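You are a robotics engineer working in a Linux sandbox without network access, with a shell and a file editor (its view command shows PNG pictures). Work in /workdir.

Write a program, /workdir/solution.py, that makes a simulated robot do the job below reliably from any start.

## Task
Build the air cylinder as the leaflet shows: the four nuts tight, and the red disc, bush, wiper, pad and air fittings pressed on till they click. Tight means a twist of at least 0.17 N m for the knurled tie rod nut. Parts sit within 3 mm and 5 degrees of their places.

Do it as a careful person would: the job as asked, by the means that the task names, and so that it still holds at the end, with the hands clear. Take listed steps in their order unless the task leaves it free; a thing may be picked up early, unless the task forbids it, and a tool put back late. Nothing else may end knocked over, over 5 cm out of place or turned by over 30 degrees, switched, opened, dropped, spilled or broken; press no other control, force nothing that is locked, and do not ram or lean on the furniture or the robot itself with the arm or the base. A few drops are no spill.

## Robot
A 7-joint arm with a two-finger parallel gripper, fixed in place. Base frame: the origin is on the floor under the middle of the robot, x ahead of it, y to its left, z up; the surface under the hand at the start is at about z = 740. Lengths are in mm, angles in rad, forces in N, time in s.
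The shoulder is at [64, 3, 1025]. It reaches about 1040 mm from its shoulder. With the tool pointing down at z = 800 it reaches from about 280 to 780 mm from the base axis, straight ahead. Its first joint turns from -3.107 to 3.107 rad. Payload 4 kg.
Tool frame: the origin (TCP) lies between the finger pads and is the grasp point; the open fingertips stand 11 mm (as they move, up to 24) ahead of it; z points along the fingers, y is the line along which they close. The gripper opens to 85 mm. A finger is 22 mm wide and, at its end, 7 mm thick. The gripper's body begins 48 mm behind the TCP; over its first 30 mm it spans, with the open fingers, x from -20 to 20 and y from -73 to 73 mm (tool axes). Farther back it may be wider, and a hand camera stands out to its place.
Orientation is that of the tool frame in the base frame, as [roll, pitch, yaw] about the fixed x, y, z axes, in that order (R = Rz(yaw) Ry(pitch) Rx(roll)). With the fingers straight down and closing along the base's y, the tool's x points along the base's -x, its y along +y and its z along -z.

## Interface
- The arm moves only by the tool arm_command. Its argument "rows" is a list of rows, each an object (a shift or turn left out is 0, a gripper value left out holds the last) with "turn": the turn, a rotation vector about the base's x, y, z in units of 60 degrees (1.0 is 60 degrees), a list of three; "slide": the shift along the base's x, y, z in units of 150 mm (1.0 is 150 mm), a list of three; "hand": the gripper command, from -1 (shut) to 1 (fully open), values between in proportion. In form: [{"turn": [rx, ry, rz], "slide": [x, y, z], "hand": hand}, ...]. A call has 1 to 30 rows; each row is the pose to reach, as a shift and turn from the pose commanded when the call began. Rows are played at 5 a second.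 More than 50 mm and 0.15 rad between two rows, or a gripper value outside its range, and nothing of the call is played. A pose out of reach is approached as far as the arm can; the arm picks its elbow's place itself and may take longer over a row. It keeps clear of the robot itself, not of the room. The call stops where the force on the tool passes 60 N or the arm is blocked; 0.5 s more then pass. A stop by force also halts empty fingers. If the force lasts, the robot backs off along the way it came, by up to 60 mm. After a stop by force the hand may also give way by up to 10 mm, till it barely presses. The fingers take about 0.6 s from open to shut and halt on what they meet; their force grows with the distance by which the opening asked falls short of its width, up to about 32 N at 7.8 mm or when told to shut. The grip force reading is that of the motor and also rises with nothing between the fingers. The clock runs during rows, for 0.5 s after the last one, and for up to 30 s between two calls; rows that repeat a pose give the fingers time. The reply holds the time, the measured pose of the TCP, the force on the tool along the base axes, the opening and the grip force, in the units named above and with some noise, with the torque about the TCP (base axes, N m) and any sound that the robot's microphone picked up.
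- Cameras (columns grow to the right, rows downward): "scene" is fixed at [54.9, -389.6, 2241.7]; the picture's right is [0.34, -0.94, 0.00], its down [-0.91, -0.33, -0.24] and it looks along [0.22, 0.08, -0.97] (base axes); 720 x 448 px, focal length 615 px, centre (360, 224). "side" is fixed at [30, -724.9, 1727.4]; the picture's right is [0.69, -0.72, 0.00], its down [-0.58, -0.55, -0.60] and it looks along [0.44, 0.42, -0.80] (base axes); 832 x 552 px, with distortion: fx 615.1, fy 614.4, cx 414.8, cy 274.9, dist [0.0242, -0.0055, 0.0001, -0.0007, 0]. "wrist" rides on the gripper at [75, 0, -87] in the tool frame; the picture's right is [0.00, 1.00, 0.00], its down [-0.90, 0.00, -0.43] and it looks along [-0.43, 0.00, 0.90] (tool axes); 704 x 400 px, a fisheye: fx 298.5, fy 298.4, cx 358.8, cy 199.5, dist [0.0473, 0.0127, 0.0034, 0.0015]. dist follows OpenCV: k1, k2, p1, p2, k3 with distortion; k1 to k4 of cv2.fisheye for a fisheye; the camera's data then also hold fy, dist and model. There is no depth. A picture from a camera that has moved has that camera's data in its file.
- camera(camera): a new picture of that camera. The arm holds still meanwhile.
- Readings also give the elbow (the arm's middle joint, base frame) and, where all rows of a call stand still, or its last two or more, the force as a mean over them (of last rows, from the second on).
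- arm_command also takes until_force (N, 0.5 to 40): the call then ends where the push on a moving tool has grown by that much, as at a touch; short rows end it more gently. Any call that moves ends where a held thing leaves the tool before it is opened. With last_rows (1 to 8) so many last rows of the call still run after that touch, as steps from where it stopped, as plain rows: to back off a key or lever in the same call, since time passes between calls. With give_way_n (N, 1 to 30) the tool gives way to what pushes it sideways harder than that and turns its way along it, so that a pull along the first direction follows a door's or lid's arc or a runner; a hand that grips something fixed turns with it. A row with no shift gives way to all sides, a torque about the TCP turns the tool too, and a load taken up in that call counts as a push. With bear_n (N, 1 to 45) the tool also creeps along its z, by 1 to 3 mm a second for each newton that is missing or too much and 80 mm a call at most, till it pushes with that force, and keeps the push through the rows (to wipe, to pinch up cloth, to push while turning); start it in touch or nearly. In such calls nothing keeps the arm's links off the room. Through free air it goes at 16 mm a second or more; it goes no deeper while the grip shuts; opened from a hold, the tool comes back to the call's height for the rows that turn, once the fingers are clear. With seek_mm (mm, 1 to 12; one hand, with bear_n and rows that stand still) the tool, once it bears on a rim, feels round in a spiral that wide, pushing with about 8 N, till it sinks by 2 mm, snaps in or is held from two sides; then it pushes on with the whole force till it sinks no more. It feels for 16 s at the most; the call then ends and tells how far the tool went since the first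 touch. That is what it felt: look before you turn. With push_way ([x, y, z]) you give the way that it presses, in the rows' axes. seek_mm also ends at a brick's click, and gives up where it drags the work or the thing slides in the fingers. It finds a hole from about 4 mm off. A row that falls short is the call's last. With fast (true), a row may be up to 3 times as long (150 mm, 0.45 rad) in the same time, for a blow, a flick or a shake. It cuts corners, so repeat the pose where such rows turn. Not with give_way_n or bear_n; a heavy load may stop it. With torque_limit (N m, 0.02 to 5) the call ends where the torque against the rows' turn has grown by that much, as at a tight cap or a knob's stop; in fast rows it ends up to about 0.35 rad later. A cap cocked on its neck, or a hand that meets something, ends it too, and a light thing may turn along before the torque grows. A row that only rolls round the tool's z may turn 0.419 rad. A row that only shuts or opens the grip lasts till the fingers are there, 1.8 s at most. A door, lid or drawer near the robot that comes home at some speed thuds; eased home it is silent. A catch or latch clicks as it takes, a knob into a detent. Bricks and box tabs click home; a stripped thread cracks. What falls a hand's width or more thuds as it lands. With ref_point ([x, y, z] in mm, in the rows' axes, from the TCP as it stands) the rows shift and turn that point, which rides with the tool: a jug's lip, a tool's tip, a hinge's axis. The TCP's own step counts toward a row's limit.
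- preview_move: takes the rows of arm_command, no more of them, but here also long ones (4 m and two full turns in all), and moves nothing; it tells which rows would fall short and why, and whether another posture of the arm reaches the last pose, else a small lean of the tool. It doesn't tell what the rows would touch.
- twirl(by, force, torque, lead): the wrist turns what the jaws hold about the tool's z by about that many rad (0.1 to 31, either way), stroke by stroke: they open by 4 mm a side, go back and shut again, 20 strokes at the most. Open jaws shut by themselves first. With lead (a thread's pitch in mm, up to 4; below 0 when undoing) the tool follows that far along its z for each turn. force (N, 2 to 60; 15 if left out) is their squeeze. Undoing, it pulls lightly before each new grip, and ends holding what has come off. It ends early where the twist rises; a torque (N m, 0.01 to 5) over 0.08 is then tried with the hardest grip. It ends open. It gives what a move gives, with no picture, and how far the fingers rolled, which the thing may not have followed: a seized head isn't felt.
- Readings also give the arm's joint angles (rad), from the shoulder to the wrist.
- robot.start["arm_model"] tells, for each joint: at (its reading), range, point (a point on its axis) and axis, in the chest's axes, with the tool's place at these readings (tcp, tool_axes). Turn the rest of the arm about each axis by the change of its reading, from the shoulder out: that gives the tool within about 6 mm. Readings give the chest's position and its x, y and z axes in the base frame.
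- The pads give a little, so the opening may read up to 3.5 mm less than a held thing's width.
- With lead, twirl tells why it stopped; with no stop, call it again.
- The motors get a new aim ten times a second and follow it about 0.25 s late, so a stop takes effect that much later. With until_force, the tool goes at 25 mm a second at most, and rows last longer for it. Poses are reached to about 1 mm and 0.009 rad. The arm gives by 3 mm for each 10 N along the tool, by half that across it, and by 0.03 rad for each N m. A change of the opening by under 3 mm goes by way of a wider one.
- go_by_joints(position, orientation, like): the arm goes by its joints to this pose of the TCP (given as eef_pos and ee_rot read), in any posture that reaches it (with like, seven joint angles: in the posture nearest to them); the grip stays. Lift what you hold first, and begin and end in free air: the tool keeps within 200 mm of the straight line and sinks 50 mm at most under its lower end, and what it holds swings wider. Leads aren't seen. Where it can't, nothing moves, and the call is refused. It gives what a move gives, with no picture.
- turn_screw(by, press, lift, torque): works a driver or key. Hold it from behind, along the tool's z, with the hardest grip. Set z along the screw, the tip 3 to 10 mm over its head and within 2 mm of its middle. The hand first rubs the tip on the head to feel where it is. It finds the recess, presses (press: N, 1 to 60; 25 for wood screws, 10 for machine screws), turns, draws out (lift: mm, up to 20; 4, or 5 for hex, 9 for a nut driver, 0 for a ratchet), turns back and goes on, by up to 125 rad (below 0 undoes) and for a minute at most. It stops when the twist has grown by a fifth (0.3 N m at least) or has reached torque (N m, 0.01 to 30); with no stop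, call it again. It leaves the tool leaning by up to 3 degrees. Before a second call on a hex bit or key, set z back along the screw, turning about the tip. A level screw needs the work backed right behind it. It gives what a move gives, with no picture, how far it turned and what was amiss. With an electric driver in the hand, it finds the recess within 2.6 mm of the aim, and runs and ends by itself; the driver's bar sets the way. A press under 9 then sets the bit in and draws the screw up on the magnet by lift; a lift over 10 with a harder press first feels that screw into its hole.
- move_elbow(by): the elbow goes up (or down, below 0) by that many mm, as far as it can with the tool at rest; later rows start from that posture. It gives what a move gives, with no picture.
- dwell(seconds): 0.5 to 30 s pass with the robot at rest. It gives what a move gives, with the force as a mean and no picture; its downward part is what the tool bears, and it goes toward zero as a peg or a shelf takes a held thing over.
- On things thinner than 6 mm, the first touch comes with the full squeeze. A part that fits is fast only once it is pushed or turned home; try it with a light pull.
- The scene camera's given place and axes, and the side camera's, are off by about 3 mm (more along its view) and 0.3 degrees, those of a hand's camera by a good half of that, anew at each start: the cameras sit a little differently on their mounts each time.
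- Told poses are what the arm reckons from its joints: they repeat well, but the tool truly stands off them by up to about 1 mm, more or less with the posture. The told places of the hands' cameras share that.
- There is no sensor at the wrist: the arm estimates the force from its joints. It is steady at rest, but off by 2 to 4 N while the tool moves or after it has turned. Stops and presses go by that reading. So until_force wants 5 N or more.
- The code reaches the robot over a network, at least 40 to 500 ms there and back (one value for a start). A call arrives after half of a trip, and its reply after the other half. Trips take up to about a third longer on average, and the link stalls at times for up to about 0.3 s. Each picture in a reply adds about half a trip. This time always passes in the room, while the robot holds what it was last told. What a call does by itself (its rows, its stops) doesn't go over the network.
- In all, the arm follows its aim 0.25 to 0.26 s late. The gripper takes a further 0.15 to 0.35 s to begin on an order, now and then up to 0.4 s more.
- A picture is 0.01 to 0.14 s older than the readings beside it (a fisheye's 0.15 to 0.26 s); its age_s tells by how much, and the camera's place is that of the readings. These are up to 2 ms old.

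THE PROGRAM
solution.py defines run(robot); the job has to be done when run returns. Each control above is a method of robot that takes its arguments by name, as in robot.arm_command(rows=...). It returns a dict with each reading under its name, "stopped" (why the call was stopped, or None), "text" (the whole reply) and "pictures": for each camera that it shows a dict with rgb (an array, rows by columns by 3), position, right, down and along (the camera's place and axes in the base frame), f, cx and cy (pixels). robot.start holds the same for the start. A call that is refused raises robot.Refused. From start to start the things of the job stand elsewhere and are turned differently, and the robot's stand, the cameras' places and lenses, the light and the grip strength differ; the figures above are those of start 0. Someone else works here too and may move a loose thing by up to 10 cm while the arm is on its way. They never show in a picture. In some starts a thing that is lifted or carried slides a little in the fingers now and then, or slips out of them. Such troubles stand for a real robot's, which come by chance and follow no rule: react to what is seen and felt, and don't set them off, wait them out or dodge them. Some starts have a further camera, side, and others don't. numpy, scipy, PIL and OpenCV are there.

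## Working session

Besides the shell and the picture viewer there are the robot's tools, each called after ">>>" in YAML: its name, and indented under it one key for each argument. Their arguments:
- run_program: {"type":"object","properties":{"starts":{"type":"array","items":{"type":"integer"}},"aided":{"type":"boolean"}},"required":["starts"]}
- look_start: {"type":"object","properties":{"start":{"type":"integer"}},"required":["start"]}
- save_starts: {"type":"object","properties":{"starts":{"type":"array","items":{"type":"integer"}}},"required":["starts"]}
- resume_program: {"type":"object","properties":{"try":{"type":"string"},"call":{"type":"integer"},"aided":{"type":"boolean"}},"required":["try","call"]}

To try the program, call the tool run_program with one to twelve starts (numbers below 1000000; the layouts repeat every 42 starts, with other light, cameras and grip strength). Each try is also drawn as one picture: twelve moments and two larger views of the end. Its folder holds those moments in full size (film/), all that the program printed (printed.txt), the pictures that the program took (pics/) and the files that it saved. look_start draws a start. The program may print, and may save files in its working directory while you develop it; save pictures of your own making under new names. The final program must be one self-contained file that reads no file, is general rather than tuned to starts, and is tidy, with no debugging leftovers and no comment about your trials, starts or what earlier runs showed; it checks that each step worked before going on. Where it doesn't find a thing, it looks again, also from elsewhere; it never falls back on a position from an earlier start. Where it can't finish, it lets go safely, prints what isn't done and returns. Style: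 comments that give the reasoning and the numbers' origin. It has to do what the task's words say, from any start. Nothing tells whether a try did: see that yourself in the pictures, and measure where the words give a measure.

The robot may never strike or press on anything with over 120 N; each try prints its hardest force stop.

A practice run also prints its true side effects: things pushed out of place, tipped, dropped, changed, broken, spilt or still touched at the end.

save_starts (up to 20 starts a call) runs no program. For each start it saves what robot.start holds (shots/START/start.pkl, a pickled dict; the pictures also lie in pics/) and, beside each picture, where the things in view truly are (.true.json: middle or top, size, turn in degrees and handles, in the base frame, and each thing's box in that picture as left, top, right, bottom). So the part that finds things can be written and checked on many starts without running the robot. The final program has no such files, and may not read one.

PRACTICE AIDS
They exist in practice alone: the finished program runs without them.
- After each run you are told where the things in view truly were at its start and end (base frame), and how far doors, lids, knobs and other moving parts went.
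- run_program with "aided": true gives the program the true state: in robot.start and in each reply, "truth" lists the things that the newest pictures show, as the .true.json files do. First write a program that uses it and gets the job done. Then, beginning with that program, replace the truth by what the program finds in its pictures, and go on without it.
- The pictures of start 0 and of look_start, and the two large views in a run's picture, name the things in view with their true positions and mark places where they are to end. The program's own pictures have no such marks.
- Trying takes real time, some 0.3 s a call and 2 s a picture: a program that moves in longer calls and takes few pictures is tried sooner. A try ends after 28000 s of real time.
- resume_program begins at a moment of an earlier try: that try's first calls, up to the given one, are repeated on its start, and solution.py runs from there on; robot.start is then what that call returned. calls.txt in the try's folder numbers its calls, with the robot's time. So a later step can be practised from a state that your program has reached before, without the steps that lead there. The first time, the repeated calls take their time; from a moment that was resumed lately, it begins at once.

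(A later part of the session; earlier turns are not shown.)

```bash
cd /workdir/dev; cat src/45_shapes.py src/55_fixture.py
```

```text
# ---------------------------------------------------------------------------------------------
# The parts' shapes, and fitting them to pictures
# ---------------------------------------------------------------------------------------------

def circle(radius, z, centre=(0, 0)):
    """Points and tangents round a level circle."""
    angles = np.linspace(0, 2 * np.pi, int(16 + 1.3 * radius), endpoint=False)
    return level(angles) * radius + vec(*centre, z), level(angles + np.pi / 2)


def stretch(a, b):
    """Points and tangents along a straight edge, short of its corners."""
    count = int(norm(b - a) / 4) + 1
    return a + np.outer((np.arange(count) + 0.5) / count, b - a), np.tile(unit(b - a), (count, 1))


class Shape:
    """A turned part as it is to be fitted: bands (top, radius, colour of the faces, colour of
    the side) from its foot at z = 0 up. Polished sides mirror the room and have no colour.
    grip is the band that the fingers hold; tips is the height of their ends then."""

    round = True

    def __init__(self, name, bands, bore, grip, tips, count=1):
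        self.name, self.bore, self.tips, self.count = name, bore, tips, count
        self.bands = [(low, *band) for low, band in zip([0] + [b[0] for b in bands], bands)]
        self.height = bands[-1][0]
        self.radius = max(band[1] for band in bands)
        self.grip, self.width = self.bands[grip][:2], 2 * bands[grip][1]
        self.balance = np.average([(low + top) / 2 for low, top, *_ in self.bands], weights=[
            (top - low) * (r * r - bore * bore) for low, top, r, _, _ in self.bands])
        self.flat = self.height < 10
        self.cloud = np.concatenate([circle(radius, z)[0] for low, top, radius, _, _ in self.bands
                                     for z in np.linspace(low, top, int((top - low) / 8) + 2)])

    def edges(self, eye):
        found = [circle(self.bore, z) for z in (0, self.height) if self.bore]
        for low, top, radius, _, _ in self.bands:
            found += [circle(radius, low), circle(radius, top)]
            if norm(eye[:2]) > 1.5 * radius:
                for side in (1, -1):
                    p = radius * level(heading(eye) + side * np.arccos(radius / norm(eye[:2])))
                    found.append(stretch(p + UP * low, p + UP * top))
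        return found

    def surfaces(self, eye, rays, shrink):
        """Per surface: the distance along each ray, whether the ray meets it, and its colour."""
        a, b = np.sum(rays[:, :2] ** 2, 1) + 1e-12, rays[:, :2] @ eye[:2]
        bore = self.bore and self.bore + shrink
        for low, top, radius, face, side in self.bands:
            low, top, radius = low + shrink, top - shrink, radius - shrink
            for z in (low, top):
                t = (z - eye[2]) / (rays[:, 2] + 1e-12)
                r = norm(eye[:2] + rays[:, :2] * t[:, None])
                yield t, (r <= radius) & (r >= bore), face
            for r, sign, colour in ((radius, -1, side), (bore, 1, side if self.flat else "")):
                root = b * b - a * (eye[:2] @ eye[:2] - r * r)
                t = (sign * np.sqrt(np.maximum(root, 0)) - b) / a
                z = eye[2] + t * rays[:, 2]
                yield t, (root > 0) & (z > low) & (z < top), colour

    def cast(self, eye, points, shrink=0.0):
        """Distance and colour ("air" for none) of what is first met toward each point."""
        depth, seen = np.full(len(points), np.inf), np.full(len(points), "air", "U6")
        for t, met, colour in self.surfaces(eye, unit(points - eye), shrink):
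            nearer = met & (t > 0) & (t < depth)
            depth[nearer], seen[nearer] = t[nearer], colour
        return depth, seen

    def outline(self, eye):
        """The edges seen from eye: points, the way across each, the colours ahead and behind."""
        points, along = map(np.concatenate, zip(*self.edges(eye)))
        across = unit(np.cross(along, points - eye))
        keep = self.cast(eye, points, 0.1)[0] > norm(points - eye) - 0.05
        points, across = points[keep], across[keep]
        return (points, across, self.cast(eye, points + 1.2 * across)[1],
                self.cast(eye, points - 1.2 * across)[1])

    def when_lying(self, colours):
        """A polished part on its side mirrors the ceiling in its sides, the mat in its faces."""
        polished = any(not band[4] for band in self.bands)
        return np.where(colours == "", "light", np.where(polished & (colours == "light"), "", colours))

    def lowest(self, axis):
        """Height of the lowest point over the origin when the part's axis points this way."""
        sine = np.hypot(axis[0], axis[1])
        return min(z * axis[2] - radius * sine for low, top, radius, _, _ in self.bands
                   for z in (low, top))

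    def resting(self, spot, axis=UP):
        """The pose with this axis in which its middle is over spot and it rests at that height."""
        return standing(at_height(spot - axis * self.height / 2, spot[2] - self.lowest(axis)), axis)

    def attitudes(self):
        """Its axis in each way that it can rest: upright, on its side, on its head."""
        if self.flat or not self.round:
            return [UP]
        lying = min((vec(np.sin(a), 0, np.cos(a)) for a in np.radians(np.arange(65, 106))),
                    key=lambda axis: self.balance * axis[2] - self.lowest(axis))
        return [UP, lying] + [-UP] * (self.height < 40)

    def solids(self, pose):
        return [Solid(pose, [radius], low, top) for low, top, radius, _, _ in self.bands]


class Cord(Shape):
    """An O-ring: its outline runs at the cord's radius from its middle circle."""

    def outline(self, eye):
        half = self.height / 2
        middle, along = circle(self.radius - half, half)
        across = unit(np.cross(along, middle - eye))
        across = np.r_[across, -across]
        return (np.r_[middle, middle] - half * across, across, np.full(len(across), "black"),
                np.full(len(across), "air"))


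class Plate(Shape):
    """A level face with holes, given by its corners; bands may stand on it."""

    round = False

    def __init__(self, corners, holes, face, *arguments):
        super().__init__(*arguments)
        self.corners, self.holes, self.face = np.array(corners, float), holes, face
        self.cloud = np.concatenate([points for points, _ in self.edges(UP)] + [self.cloud])

    def edges(self, eye):
        corners = [at_height(c, self.face) for c in self.corners]
        return (super().edges(eye) + [circle(r, self.face, (x, y)) for x, y, r in self.holes]
                + [stretch(a, b) for a, b in zip(corners, corners[1:] + corners[:1])])

    def surfaces(self, eye, rays, shrink):
        yield from super().surfaces(eye, rays, shrink)
        t = (self.face - shrink - eye[2]) / (rays[:, 2] + 1e-12)
        x, y = (eye[:2] + rays[:, :2] * t[:, None]).T
        met = np.zeros(len(t), bool)
        for a, b in zip(self.corners, np.roll(self.corners, 1, 0)):
            met ^= ((a[1] > y) != (b[1] > y)) & (x < a[0])  # all edges run along x or y
        for hole_x, hole_y, r in self.holes:
            met &= np.hypot(x - hole_x, y - hole_y) > r
        yield t, met, "light"

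    def solids(self, pose):
        return super().solids(pose) + [Solid(pose, (40, 40), 6, self.face),
                                       Solid(pose * Pose([55, 0, 0]), (15, 13), 6, self.face)]


def ring(name, colour, outside, bore, height, chamfer=1):
    bands = [(height - chamfer, outside / 2), (height, outside / 2 - chamfer)]
    return Shape(name, [(*band, colour, colour) for band in bands], bore / 2, 0, 0.8)


TIE_RODS = [(30, 30), (-30, -30), (30, -30), (-30, 30)]  # crosswise, the order of tightening
PORT = 58.0  # from the cylinder's axis to the port in either lug

SEAL = Cord("barrel seal", [(4, 29, "black", "black")], 25, 0, 0.2)
ROD = Shape("piston rod", [(15, 6, "", ""), (21, 24.5, "light", ""), (33, 13.8, "light", ""),
                           (122, 8, "", ""), (137, 4.8, "light", "")], 0, 3, 97)
BLUE = ring("piston seal", "blue", 49, 29.4, 8)
BROWN = ring("sensor ring", "brown", 46, 29.4, 6)
RED = ring("retaining disc", "red", 49, 17.6, 8, 2)
YELLOW = ring("cushion ring", "yellow", 34, 16.8, 6, 0.5)
BARREL = Shape("cylinder barrel", [(64, 28, "light", "")], 25, 0, 54)
HEAD = Plate([(-40, -40), (40, -40), (40, -13), (70, -13), (70, 13), (40, 13), (40, 40), (-40, 40)],
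             [(x, y, 4.7) for x, y in TIE_RODS] + [(PORT, 0, 5.2), (0, 0, 11)], 24,
             "cylinder head", [(24, 16.7, "", ""), (36, 16.7, "light", "light")], 12, 1, 25.5)
NUT = Shape("tie rod nut", [(9, 8.2, "black", "black"), (22.6, 12, "black", "black")], 0, 1, 14.5, 4)
BUSH = Shape("rod bush", [(16, 10.8, "yellow", "yellow"), (24, 14, "yellow", "yellow")], 9, 1, 17)
WIPER = ring("rod wiper ring", "green", 27.4, 17.8, 8, 1.5)
PAD = Shape("pressure pad", [(18, 13.5, "black", "black"), (24, 20, "light", "light")], 0, 1, 12)
FITTING = Shape("air fitting", [(9, 4.8, "yellow", "yellow"), (16, 8, "", ""), (25, 7, "", ""),
                                (29, 6.5, "blue", "blue")], 0, 2, 17, 2)


def seen_outline(shape, pose, view):
    """A part's outline in a view, and how far inside each edge its colour begins. Lying, its
    polished sides mirror the ceiling only where they face upward."""
    points, across, *sides = shape.outline(pose.into(view.pos))
    inset = np.zeros(len(points))
    if abs(pose.axis[2]) < 0.5:
        flank = (abs(across[:, 2]) < 0.02) & ((sides[0] == "") != (sides[1] == ""))
        inset = 0.3 * norm(points[:, :2]) * flank
        sides = [shape.when_lying(side) for side in sides]
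    return points, across, inset, *sides


def likeness(shape, pose, views, shifts=np.zeros((1, 3)), cluttered=False):
    """For each shift of the pose, how well (up to 1) the part's colours end at its outline.
    Before a cluttered ground, which may have the same colour, a step in brightness will do."""
    total, seen, count = np.zeros(len(shifts)), np.zeros(len(shifts)), 0
    for view in views:
        points, across, inset, ahead, behind = seen_outline(shape, pose, view)
        step = max(0.8, 1.4 * norm(view.pos - pose.pos) / view.focal[0])  # past the blur
        for colour in (set(ahead) | set(behind)) & set(COLOURS):
            side = (ahead == colour).astype(float) - (behind == colour)
            own = side != 0
            if own.any():
                inside, outside = (
                    view.project(pose.out((points + across * (side * by)[:, None])[own])
                                 + shifts[:, None]) for by in (step + inset, -step))
                clear = view.sees(inside) * view.sees(outside)
                ends = 1 - sample(view.colour(colour), outside)
                if cluttered:
                    contrast = norm(sample(view.rgb, inside) - sample(view.rgb, outside))
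                    ends = np.maximum(ends, 0.8 * ramp(contrast, 20, 70))
                total += np.sum(clear * sample(view.colour(colour), inside) * ends, 1)
                seen += clear.sum(1)
                count += own.sum()
    return total / np.maximum(seen, 0.4 * count + 1e-9)


def best_guess(shape, guesses, shifts, views, cluttered=False):
    scores = np.array([likeness(shape, guess, views, shifts, cluttered) for guess in guesses])
    guess, shift = np.unravel_index(scores.argmax(), scores.shape)
    return guesses[guess].shifted(shifts[shift])


def trace_edges(shape, pose, view, reach):
    """Seeks each edge of the outline within reach pixels. Gives the part's points, where they
    are seen, the direction across the edge (out of the part), and how clear the edge is."""
    points, across, _, ahead, behind = seen_outline(shape, pose, view)
    swap = ~np.isin(behind, list(COLOURS))
    across = np.where(swap[:, None], -across, across)
    inner, outer = np.where(swap, ahead, behind), np.where(swap, behind, ahead)
    uv = view.project(pose.out(points))
    normal = unit(view.project(pose.out(points + 0.1 * across)) - uv)
    steps = np.arange(-reach - 1, reach + 1.01, 0.25)
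    line = uv[:, None] + steps[:, None] * normal[:, None]
    slope = norm(ndimage.gaussian_filter1d(sample(view.rgb, line), 2.5, 1, order=1, mode="nearest"))
    liking = np.tile(np.exp(-(steps / reach) ** 2), (len(uv), 1))
    for colour in set(inner) & set(COLOURS):
        own = (inner == colour) & (outer != colour)
        shift = 1.5 * normal[own, None]
        image = view.colour(colour)
        liking[own] *= 0.15 + ramp(sample(image, line[own] - shift)
                                   - sample(image, line[own] + shift), 0, 0.7)
    peaks = (slope[:, 4:-4] >= slope[:, 3:-5]) & (slope[:, 4:-4] > slope[:, 5:-3])
    merit = (slope * liking)[:, 4:-4] * peaks
    best, rows = merit.argmax(1) + 4, np.arange(len(uv))
    before, peak, after = (slope[rows, best + k] for k in (-1, 0, 1))
    offset = steps[best] + 0.125 * (after - before) / np.maximum(2 * peak - before - after, 1e-6)
    weight = ramp(merit.max(1), 0.3, 2.0) * view.sees(line[:, 0]) * view.sees(line[:, -1])
    weight *= np.where(np.isin(inner, list(COLOURS)) & (inner != outer), 1.0, 0.25)
    keep = weight > 0.05
    return points[keep], (uv + offset[:, None] * normal)[keep], normal[keep], weight[keep]


def refine(shape, pose, views, spread=(20, 20, 20), tilt=1.0, reaches=(4, 2.5, 1.5),
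           axes=np.eye(3)):
    """Fits a pose to the edges in the views. spread (mm, along the axes) and tilt (rad) tell how
    far it may be off. Chamfers and blur make outlines a little thinner; that is fitted along."""
    middle = pose.out(UP * shape.height / 2)
    known = vec(*spread, *np.broadcast_to(tilt, 2), 1e-3 if shape.round else 1.0, 0.5)

    def moved(x):
        return pose.turned(pose.axes @ x[3:6], middle).shifted(axes @ x[:3])

    def misses(x):
        at, found = moved(x), []
        for view, (points, uv, normal, weight) in zip(views, traces):
            miss = np.sum((view.project(at.out(points)) - uv) * normal, 1) + x[6]
            found.append(weight * miss / np.sqrt(0.25 + miss * miss))  # stray edges count little
        return np.concatenate(found + [x / known])

    x = np.zeros(7)
    for reach in reaches:
        traces = [trace_edges(shape, moved(x), view, reach) for view in views]
        x = least_squares(misses, x, x_scale=np.minimum(known, [1, 1, 1, .05, .05, .05, 1]),
                          max_nfev=15).x
    return moved(x)


# ---------------------------------------------------------------------------------------------
# The fixture, and the hand camera's true place
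# ---------------------------------------------------------------------------------------------

# The fixture's frame has its origin on the bench under the cylinder's axis and y toward the base's
# port. Its measures, like those of the parts, were triangulated from close pictures.
SCREWS = vec(*[(x, y, 12.6) for x in (56, -56) for y in (76, -76)])


def find_screw(view, near, reach):
    """Pixel of the bright ring of a screw head (8 mm, with a 3.4 mm socket), or None."""
    res = 0.25
    span = np.arange(-reach - 7, reach + 7.01, res)
    grid = near + np.stack([*np.meshgrid(span, span), np.zeros((len(span),) * 2)], -1)
    r = np.hypot(*np.mgrid[-28:29, -28:29]) * res
    ring = cv2.GaussianBlur(((r > 1.7) & (r < 4)).astype(np.float32), (0, 0), 3)
    match = cv2.matchTemplate(sample(view.rgb, view.project(grid)).mean(2), ring,
                              cv2.TM_CCOEFF_NORMED)
    _, best, _, (col, row) = cv2.minMaxLoc(match)
    labels, _ = ndimage.label(match > best - 0.05)
    row, col = ndimage.center_of_mass((match - best + 0.05) * (labels == labels[row, col]))
    uv = view.project(near + vec(col * res - reach, row * res - reach, 0))
    return uv if best > 0.82 and view.sees(uv) > 0.5 else None


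def calibrate(views, fixture, mount, height_known):
    """Fits the fixture's pose and the camera's mount to the plate's screws in several views."""
    x = np.r_[fixture.pos, rotvec_of(fixture.axes), mount[:6]]
    start = np.r_[fixture.pos, 0, 0, x[5], np.zeros(6)]
    # Spreads of what is known beforehand; the mount's are those of the robot's description.
    spread = vec(20, 20, 0.02 if height_known else 2, 0.002, 0.002, 1, 3, 3, 3, *[0.004] * 3)
    for reach in (10, 3):
        found = []
        for view in views:
            view.remount(np.r_[x[6:], mount[6:]])
            for screw in SCREWS:
                uv = find_screw(view, Pose(x[:3], rot(x[3:6])).out(screw), reach)
                if uv is not None:
                    found.append((view, screw, uv))

        def misses(x):
            for view in views:
                view.remount(np.r_[x[6:], mount[6:]])
            pose = Pose(x[:3], rot(x[3:6]))
            pixels = [(view.project(pose.out(screw)) - uv) / 0.25 for view, screw, uv in found]
            return np.concatenate(pixels + [(x - start) / spread])

        fit = least_squares(misses, x, loss="soft_l1", x_scale=np.minimum(spread, 1))
        x = fit.x
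    good = int((norm(fit.fun[:-12].reshape(-1, 2)) < 3).sum())
    log('calib', x[:3], x[3:6]*1000, x[6:9], x[9:]*1000, good, len(found), fit.fun[:-12].std()/4)  # DEV
    return Pose(x[:3], rot(x[3:6])), np.r_[x[6:], mount[6:]], good
```

```bash
cd /workdir/dev; cat src/50_chart.py src/60_bench.py
```

```text
# ---------------------------------------------------------------------------------------------
# Charts of the bench, and finding things in them
# ---------------------------------------------------------------------------------------------

class Chart:
    """The views laid together into plans of the bench, one per colour and height."""

    RES = 2.0  # mm per cell; the finest thing to be found, the barrel's rim, is 3 mm wide

    def __init__(self, views, frame, half):
        self.views, self.frame = views, frame
        spans = [np.arange(-h, h + 1, self.RES) for h in half]
        self.points = frame.out(np.stack(np.meshgrid(*spans, [0.0], indexing="ij"), -1)[:, :, 0])
        self._looks, self._plans = {}, {}

    def _look(self, view, z):
        """The cells that a view shows at under 60 degrees, their pixels and their weights."""
        steep = (view.pos[2] - self.frame.pos[2] - z) / norm(self.points + UP * z - view.pos)
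        cells = steep > 0.5
        uv = view.project(self.points[cells] + UP * z).astype(np.float32)
        clear = sample(cv2.erode(view.clear, np.ones((13, 13), np.uint8)), uv)
        return cells, uv, (clear * (2 * steep[cells]) ** 14).astype(np.float32)

    def plan(self, colour, z):
        if z not in self._looks:
            self._looks[z] = [self._look(view, z) for view in self.views]
        if (colour, z) not in self._plans:
            total, weights = np.zeros((2,) + self.points.shape[:2], np.float32)
            for view, (cells, uv, weight) in zip(self.views, self._looks[z]):
                total[cells] += weight * sample(view.colour(colour), uv)
                weights[cells] += weight
            self._plans[colour, z] = total / (weights + 0.01)
        return self._plans[colour, z]

    def match(self, pattern, size, z, yaw):
        """Per cell, how well (up to 1) a pattern fits there. pattern maps points within size of
        its origin to a list of (colour, where it is, where it is not)."""
        span = np.arange(-int(size / self.RES), int(size / self.RES) + 1) * self.RES
        points = np.stack(np.meshgrid(span, span, [0.0], indexing="ij"), -1).reshape(-1, 3)
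        layers = pattern(points @ rot(UP * yaw))
        return sum(cv2.filter2D(self.plan(colour, z), -1,
                                (on / on.sum() - off / off.sum()).reshape(len(span), -1),
                                borderType=cv2.BORDER_CONSTANT)
                   for colour, on, off in layers) / len(layers)

    def best(self, pattern, size, z, yaws, where=True):
        """The score and the pose of the best fit of a pattern."""
        found = []
        for yaw in yaws:
            score = self.match(pattern, size, z, yaw) * where
            cell = np.unravel_index(score.argmax(), score.shape)
            found.append((score[cell], Pose(self.points[cell], self.frame.axes @ rot(UP * yaw))))
        return max(found, key=lambda fit: fit[0])


def within(points, half_x, half_y, centre=(0, 0)):
    return (abs(points[..., 0] - centre[0]) < half_x) & (abs(points[..., 1] - centre[1]) < half_y)


def fixture_pattern(p):
    base = within(p, 40, 40) | within(p, 13, 15, (0, 55))
    plate = within(p, 64, 84)
    return [("black", plate & ~base, within(p, 80, 100) & ~plate), ("light", base, plate & ~base)]


def rail_pattern(p):
    frame = within(p, 12, 123) & ~within(p, 7, 111)
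    return [("light", frame, within(p, 19, 135) & ~frame)]


def block_pattern(p):
    return [("light", within(p, 30, 112), within(p, 38, 124) & ~within(p, 30, 112))]


def leaflet_pattern(p):
    """Its lower edge, along y, with the bench's mat before it and past its ends."""
    sheet = within(p, 6, 212, (6, 0))
    return [("mat", within(p, 12, 240) & ~sheet, sheet)]


def part_pattern(shape, pose):
    """How a part at this pose looks from far above."""
    def pattern(p):
        seen = shape.cast(pose.into(UP * 1e4), pose.into(p))[1]
        seen = seen.reshape(int(len(p) ** 0.5), -1)
        if abs(pose.axis[2]) < 0.5:
            seen = shape.when_lying(seen)
        return [(colour, seen == colour, (seen != colour) & (seen != "")
                 & ndimage.binary_dilation(seen == colour, iterations=3))
                for colour in COLOURS if np.sum(seen == colour) > 8]
    return pattern


def sightings(chart, shape, axis, where):
    """Rough poses at which the chart shows something like the part resting with this axis."""
    pose = shape.resting(np.zeros(3), axis)
    low, top, radius, _, _ = max(shape.bands[::-1], key=lambda band: band[2] * bool(band[3]))
    lying = abs(axis[2]) < 0.5
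    z = 24 if shape is HEAD else (pose.out(UP * shape.height / 2)[2] if lying else
                                  max(pose.out(UP * low)[2], pose.out(UP * top)[2]))
    z = min((8, 16, 24, 64), key=lambda h: abs(h - z - 0.1))  # few heights, so plans are shared
    count = 1 if shape.round and not lying else 48 if shape in (HEAD, ROD) else 16
    yaws = np.arange(count) * 2 * np.pi / count
    size = 80 if shape is HEAD else np.hypot(shape.radius, lying * shape.height / 2) + 8
    scores = np.array([chart.match(part_pattern(shape, pose), size, z, yaw) for yaw in yaws])
    score = scores.max(0) * where
    peaks = np.argwhere((score == ndimage.maximum_filter(score, 9)) & (score > 0.2))
    peaks = sorted(map(tuple, peaks), key=lambda cell: -score[cell])
    return [(score[cell], Pose(chart.points[cell], chart.frame.axes
                               @ rot(UP * yaws[scores[(..., *cell)].argmax()])) * pose)
            for cell in peaks]


# ---------------------------------------------------------------------------------------------
# What is where on the bench
# ---------------------------------------------------------------------------------------------

# Large parts first: what lies inside one of them (a dark bore, say) is not a nut.
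PARTS = [HEAD, BARREL, PAD, ROD, RED, BLUE, BROWN, BUSH, YELLOW, WIPER, SEAL, NUT, FITTING]


class Item:
    """A loose part: its pose, how well that fits, and the views that showed it."""

    def __init__(self, shape, pose, views):
        self.shape, self.pose, self.views = shape, pose, views
        self.score = likeness(shape, pose, views)[0]
        self.middle = pose.out(UP * shape.height / 2)
        self.solids = shape.solids(pose)
        self.lying = abs(pose.axis[2]) < 0.5

    def grips(self, lean):
        """Tool poses that hold the part across its axis, leant so far about the closing line."""
        shape, axis, (low, top) = self.shape, self.pose.axis, self.shape.grip
        across = unit(np.cross(UP, axis)) if abs(axis[2]) < 0.999 else self.pose.axes[:, 0]
        # Each hold: a height on the axis, how far the tips sink past it, and the closing line.
        if self.lying:
            down = np.cross(across, axis)
            holds = [(height, min(shape.width / 2 - 1.2, 14), across * side) for side in (1, -1)
                     for height in {(shape.tips + top) / 2,
                                    *np.clip(shape.balance + vec(0, 8, 16), low + 3, top - 3)}]
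        else:
            down = -axis * np.sign(axis[2])
            hold = (top, top - shape.tips) if axis[2] > 0 else (low, top - low - 1)
            holds = [(*hold, rot(axis * k * np.pi / 12) @ across) for k in range(24)]
        # A leaning fingertip has one corner deepest. It goes so far past the part's middle that
        # the pad is centred on the part at 0.3 of the way up from there.
        corner, turn = vec(-11 * np.sign(lean), 0, tip_ahead(shape.width)), rot([0, lean, 0])
        for height, sink, closing in holds:
            past = lean and np.clip(0.3 * sink / np.tan(2 * lean), -10, 10)
            axes = np.column_stack([np.cross(closing, down), closing, down])
            yield (Pose(self.pose.out(UP * height), axes)
                   * Pose(vec(-past, 0, sink) - turn @ corner, turn))


def best_views(views, shape, pose, count=3):
    """The nearest views that show most of a part."""
    points = pose.out(shape.cloud)
    showing = [view for view in views if view.sees(view.project(points)).mean() > 0.9]
    return sorted(showing, key=lambda view: norm(view.pos - pose.pos))[:count]


class Bench:
    """The fixed things, as solids, and the loose parts."""

    def __init__(self, fixture, views):
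        self.fixture, self.z = fixture, fixture.pos[2]
        self.items, self.built, self.refuted = [], {}, []
        self.first_items, self.first_views = [], []
        chart = self.chart(views)
        cells = fixture.into(chart.points)
        # Rails and block are screwed on square to the fixture; the leaflet's stand is not.
        rail = chart.best(rail_pattern, 140, 8, [0])[1]
        other = chart.best(rail_pattern, 140, 8, [0], abs(rail.into(chart.points)[..., 0]) > 40)[1]
        block = chart.best(block_pattern, 135, 24, [0], within(cells, 150, 500))[1]
        self.leaflet = chart.best(leaflet_pattern, 245, 4, np.arange(-0.45, 0.46, 0.025),
                                  within(cells, 130, 300, (220, 0)))[1]
        self.low = [Solid(rail, (12, 124), 0, 8), Solid(other, (12, 124), 0, 8),
                    Solid(block, (30, 113), 0, 22), Solid(fixture, (64, 84), 0, 10),
                    Solid(fixture, (60, 13), 0, 22), Solid(fixture, (40, 40), 0, 32),
                    Solid(fixture * Pose([0, 55, 0]), (13, 15), 0, 32)]
        # The sheet leans back by half a radian and stands 260 mm high.
        self.tall = [Solid(self.leaflet * Pose([0, 0, 0], rot([0, 0.46, 0])) * Pose([27, 0, 0]),
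                           (30, 222), 0, 310)]
        self.tall += [Solid(fixture * Pose([x, y, 0]), [4], 0, 131) for x, y in TIE_RODS]
        self.mat = self._mat_outline(chart)

    def _mat_outline(self, chart):
        labels, _ = ndimage.label(ndimage.binary_opening(chart.plan("mat", 4) > 0.7, iterations=4))
        mat = labels == np.bincount(labels[labels > 0]).argmax()
        corners = self.fixture.into(chart.points[mat])
        return np.percentile(corners, 0.05, 0), np.percentile(corners, 99.95, 0)

    def chart(self, views, centre=None, half=(360, 720)):
        centre = self.fixture.out([60, 0, 0]) if centre is None else centre
        return Chart(views, Pose(centre, rot(UP * heading(self.fixture.axes[:, 0]))), half)

    def open_mat(self, points, margin=0.0):
        """Whether points are over the mat and not behind the leaflet, whose drawings mislead."""
        p, q = self.fixture.into(points)[..., :2], self.leaflet.into(points)
        return (np.all((p > self.mat[0][:2] + margin) & (p < self.mat[1][:2] - margin), -1)
                & ~((q[..., 0] > -margin) & (abs(q[..., 1]) < 215 + margin)))

    def supports(self):
        return self.low + [solid for item in self.built.values() for solid in item.solids]

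    def floor(self, point):
        """The spot under a point, or just over it, at which a thing would rest."""
        tops = [solid.pose.pos[2] + solid.half[-1] for solid in self.supports()
                if solid.gap(at_height(point, solid.pose.pos[2])) < 0]
        return at_height(point, max([self.z] + [top for top in tops if top < point[2] + 20]))

    def solids(self):
        parts = self.items + list(self.built.values())
        return self.low + self.tall + [solid for item in parts for solid in item.solids]

    def obstacles(self, but=None):
        """What the hand keeps off. Loose parts tip over, so they get a margin. All under the
        cylinder's overhangs counts as solid, so that the way straight up is always free."""
        return (self.low + self.tall
                + [s.grown(3, 0) for item in self.items if item is not but for s in item.solids]
                + [s.grown(0, 200) for item in self.built.values() for s in item.solids])

    def screen(self, views, z):
        """Rules out the pixels in which the cylinder hides things at this height."""
        for item in self.built.values():
            points = item.pose.out(item.shape.cloud)
            for view in views if points[:, 2].max() > z + 5 else []:
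                view.hide(points[points[:, 2] > z])

    def fit(self, shape, pose, views):
        """The item at about this pose."""
        middle = pose.out(UP * shape.height / 2)
        guesses = [pose, Pose(at_height(pose.pos, self.floor(middle)[2] - shape.lowest(pose.axis)),
                              pose.axes)]
        if shape is HEAD or abs(pose.axis[2]) < 0.5:
            guesses += [guesses[1].turned(UP * (a + b), middle)
                        for a in np.arange(-2, 3) * (0.03 if shape in (HEAD, ROD) else 0.1)
                        for b in np.arange(4 if shape is HEAD else 1) * np.pi / 2]
        shifts = vec(*[(x, y, 0) for x in range(-4, 5) for y in range(-4, 5)]) * 1.2
        pose = refine(shape, best_guess(shape, guesses, shifts, views), views, (5, 5, 2), 0.1)
        if not shape.flat:
            return Item(shape, self.at_rest(shape, pose, views), views)
        # A ring's tilt shows badly in pictures, so the ways in which it can rest are favoured.
        fits = [(0.15, Item(shape, pose, views))]
        for kind in range(3):
            rest = self.ring_rests(shape, pose)[kind][0]
            rest = refine(shape, best_guess(shape, [rest], shifts, views), views, (5, 5, .05), 5e-4)
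            rest, error = self.ring_rests(shape, rest)[kind]
            if error < 4:
                fits.append((0.04 * max(0, error + 1), Item(shape, rest, views)))
        return max(fits, key=lambda fit: fit[1].score - fit[0])[1]

    def ring_rests(self, shape, pose):
        """A ring at this spot lying on the mat, lying on the nearest support, and leaning on its
        edge; each with the mm by which the spot is wrong for that."""
        middle = pose.out(UP * shape.height / 2)
        spot = at_height(middle, self.z)
        solid = min(self.low, key=lambda solid: solid.gap(spot + UP * 4))
        p = solid.pose.into(spot)[:2]
        beyond = abs(p) - solid.half[:2]
        gap = norm(np.maximum(beyond, 0)) + min(0, beyond.max())
        away = solid.pose.axes[:, :2] @ unit(np.sign(p) * np.maximum(beyond - min(0, gap - 1), 0))
        tilts = np.linspace(0.05, 1.2, 116)
        run = shape.radius * np.cos(tilts) + gap - shape.height / 2 * np.sin(tilts)
        tilt = tilts[np.argmin(abs(run * np.tan(tilts) - 2 * solid.half[2]))]
        return [(shape.resting(spot), shape.radius - 1 - gap),
                (shape.resting(at_height(spot, self.floor(middle - away * max(0, gap + 2))[2])), gap),
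                (shape.resting(spot, UP * np.cos(tilt) + away * np.sin(tilt)),
                 max(-gap, gap + 2 - shape.radius))]

    def fit_tumbled(self, shape, pose, views):
        """As fit, for a part that has fallen and may lean on something at any slant."""
        spot = self.floor(pose.out(UP * shape.height / 2))
        shifts = vec(*[(x, y, z) for x in range(-10, 11, 2) for y in range(-10, 11, 2)
                       for z in (-8, -4, 0, 4, 8)])
        rough = [best_guess(shape, [shape.resting(spot, rot(level(a) * tilt) @ UP)
                                    for a in np.arange(12) * np.pi / 6], shifts, views)
                 for tilt in (np.arange(0.3, 1.6, 0.3) if shape.flat else np.arange(0.4, 3, 0.4))]
        items = [Item(shape, pose, views)]
        for guess in rough:
            item = Item(shape, refine(shape, guess, views, (5, 5, 5), 0.2), views)
            points = item.pose.out(shape.cloud)
            if gap_to(self.solids(), points[points[:, 2] > item.middle[2] - 4]).min() < 4:
                items.append(item)
        return max(items, key=lambda item: item.score)

    def nearest_rest(self, shape, pose):
        """The pose into which a part settles from this one on a level floor."""
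        axis = max((rot(UP * heading(pose.axis)) @ axis for axis in shape.attitudes()),
                   key=lambda axis: axis @ pose.axis)
        rest = shape.resting(self.floor(pose.out(UP * shape.height / 2)), axis)
        rest.axes = (rot(swing(pose.axis, axis)) @ pose.axes if abs(axis[2]) > 0.5 else
                     rot(UP * heading(axis)) @ rot([0, np.arccos(axis[2]), 0]))
        return rest

    def at_rest(self, shape, pose, views):
        """A part that rests about as it would on a level floor does so exactly, unless there is
        something to lean on. That sharpens the fit."""
        rest, middle = self.nearest_rest(shape, pose), UP * shape.height / 2
        may_lean = gap_to(self.low, rest.out(shape.cloud) * [1, 1, 0] + UP * self.z).min() < 3
        if may_lean and (angle_between(rest.axis, pose.axis) > 0.2
                         or abs(rest.out(middle) - pose.out(middle))[2] > 4):
            return pose
        return refine(shape, rest, views, (5, 5, 0.05), (0.1 if abs(rest.axis[2]) < 0.5 else 5e-4, 5e-4))

    def known(self, shape):
        return [item for item in self.items if item.shape is shape]

    def missing(self, shape):
        return shape.count - sum(i.shape is shape for i in self.items + list(self.built.values()))

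    def take_stock(self, views):
        self.items, chart = [], self.chart(views)
        for shape in PARTS:
            if self.missing(shape):
                self.find(chart, shape)
        if not self.first_views:
            self.first_items, self.first_views = list(self.items), views

    def recheck(self, item, views):
        """Fits an item anew to close views. If the newest doesn't bear it out, the part is sought
        in that view alone, since it may have been moved. None if it isn't there either."""
        fresh = self.fit(item.shape, item.pose, views)
        doubt = likeness(item.shape, fresh.pose, views[-1:])[0] < (0.3 if fresh.lying else 0.5)
        log('  recheck', item.shape.name, len(views), fresh.middle, 'moved', fresh.middle - item.middle, 'tilt %.1f' % np.degrees(angle_between(fresh.pose.axis, UP)), 's %.2f' % fresh.score, doubt)  # DEV
        self.items.remove(item)
        if doubt or fresh.lying and item.shape is not ROD and fresh.score < 0.6:
            found = self.find(self.chart(views[-1:], self.floor(item.middle), (110, 110)),
                              item.shape, 1)
            if found:
                return found[0]
        self.items.append(item if doubt else fresh)
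        return None if doubt else fresh

    def find(self, chart, shape, count=None, least=0.55):
        """Adds the missing parts of this shape from the chart. Upright ones are by far the most
        usual, so other attitudes are only tried where those don't convince, and count less."""
        count, found = count or self.missing(shape), []
        where = self.open_mat(chart.points)
        taken = [solid for solid in self.solids() if solid not in self.low]
        passes = [(axis, self.fit, 0.15 * (axis[2] < -0.5)) for axis in shape.attitudes()]
        passes += [(UP, self.fit_tumbled, 0.1)] * (shape.round and shape.height < 40)
        for axis, fit, handicap in passes:
            tried = 0
            for score, pose in sightings(chart, shape, axis, where):
                if tried > count + 2 or sum(merit > 1.05 for merit, _ in found) >= count:
                    break
                spot = self.floor(pose.out(UP * shape.height / 2))
                pose = pose.shifted(UP * (spot - chart.frame.pos))
                views = best_views(chart.views, shape, pose)
                if views and is_free(shape, pose, taken):
                    tried += 1
                    if fit == self.fit or gap_to(self.supports(), spot) < shape.radius + 10:
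                        item = fit(shape, pose, views)
                        found.append((item.score + 0.5 * score - handicap - self.doubt(item), item))
            if sum(merit > 1.05 for merit, _ in found) >= count:
                break
        added = []
        log('   find', shape.name, ' '.join('%.2f/%.2f@%d,%d,%d,%d' % (m, i.score, *i.middle - UP * self.z, np.degrees(np.arccos(min(1,i.pose.axis[2])))) for m, i in sorted(found, key=lambda f: -f[0])[:count + 2]))  # DEV
        for merit, item in sorted(found, key=lambda fit: -fit[0]):
            if merit > least and len(added) < count and is_free(shape, item.pose, self.solids()):
                added.append(item)
                self.items.append(item)
        return added

    def doubt(self, item):
        """What speaks against a sighting: it has proved wrong before, or it is a black part where
        the block and the base have their dark holes, or the place looked so without the part."""
        def count_near(items, reach):
            return sum(i.shape is item.shape and norm(i.middle - item.middle) < reach for i in items)
        on_top = 15 < self.floor(item.middle)[2] - self.z < 40
        doubt = 0.2 * count_near(self.refuted, 15) + 0.5 * (on_top and item.shape is NUT)
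        elsewhere = count_near(self.first_items, np.inf) - count_near(self.first_items, 40)
        if elsewhere == item.shape.count:
            views = best_views(self.first_views, item.shape, item.pose)
            doubt += likeness(item.shape, item.pose, views)[0]
        return doubt


def is_free(shape, pose, solids):
    """Whether a part at this pose keeps out of the solids, but for the error of a rough fit."""
    core = np.outer(np.arange(7, max(8, shape.height), 4), UP)
    return gap_to(solids, pose.out(core)).min() > 0 and np.mean(
        gap_to(solids, pose.out(shape.cloud)) < -1) < 0.3
```

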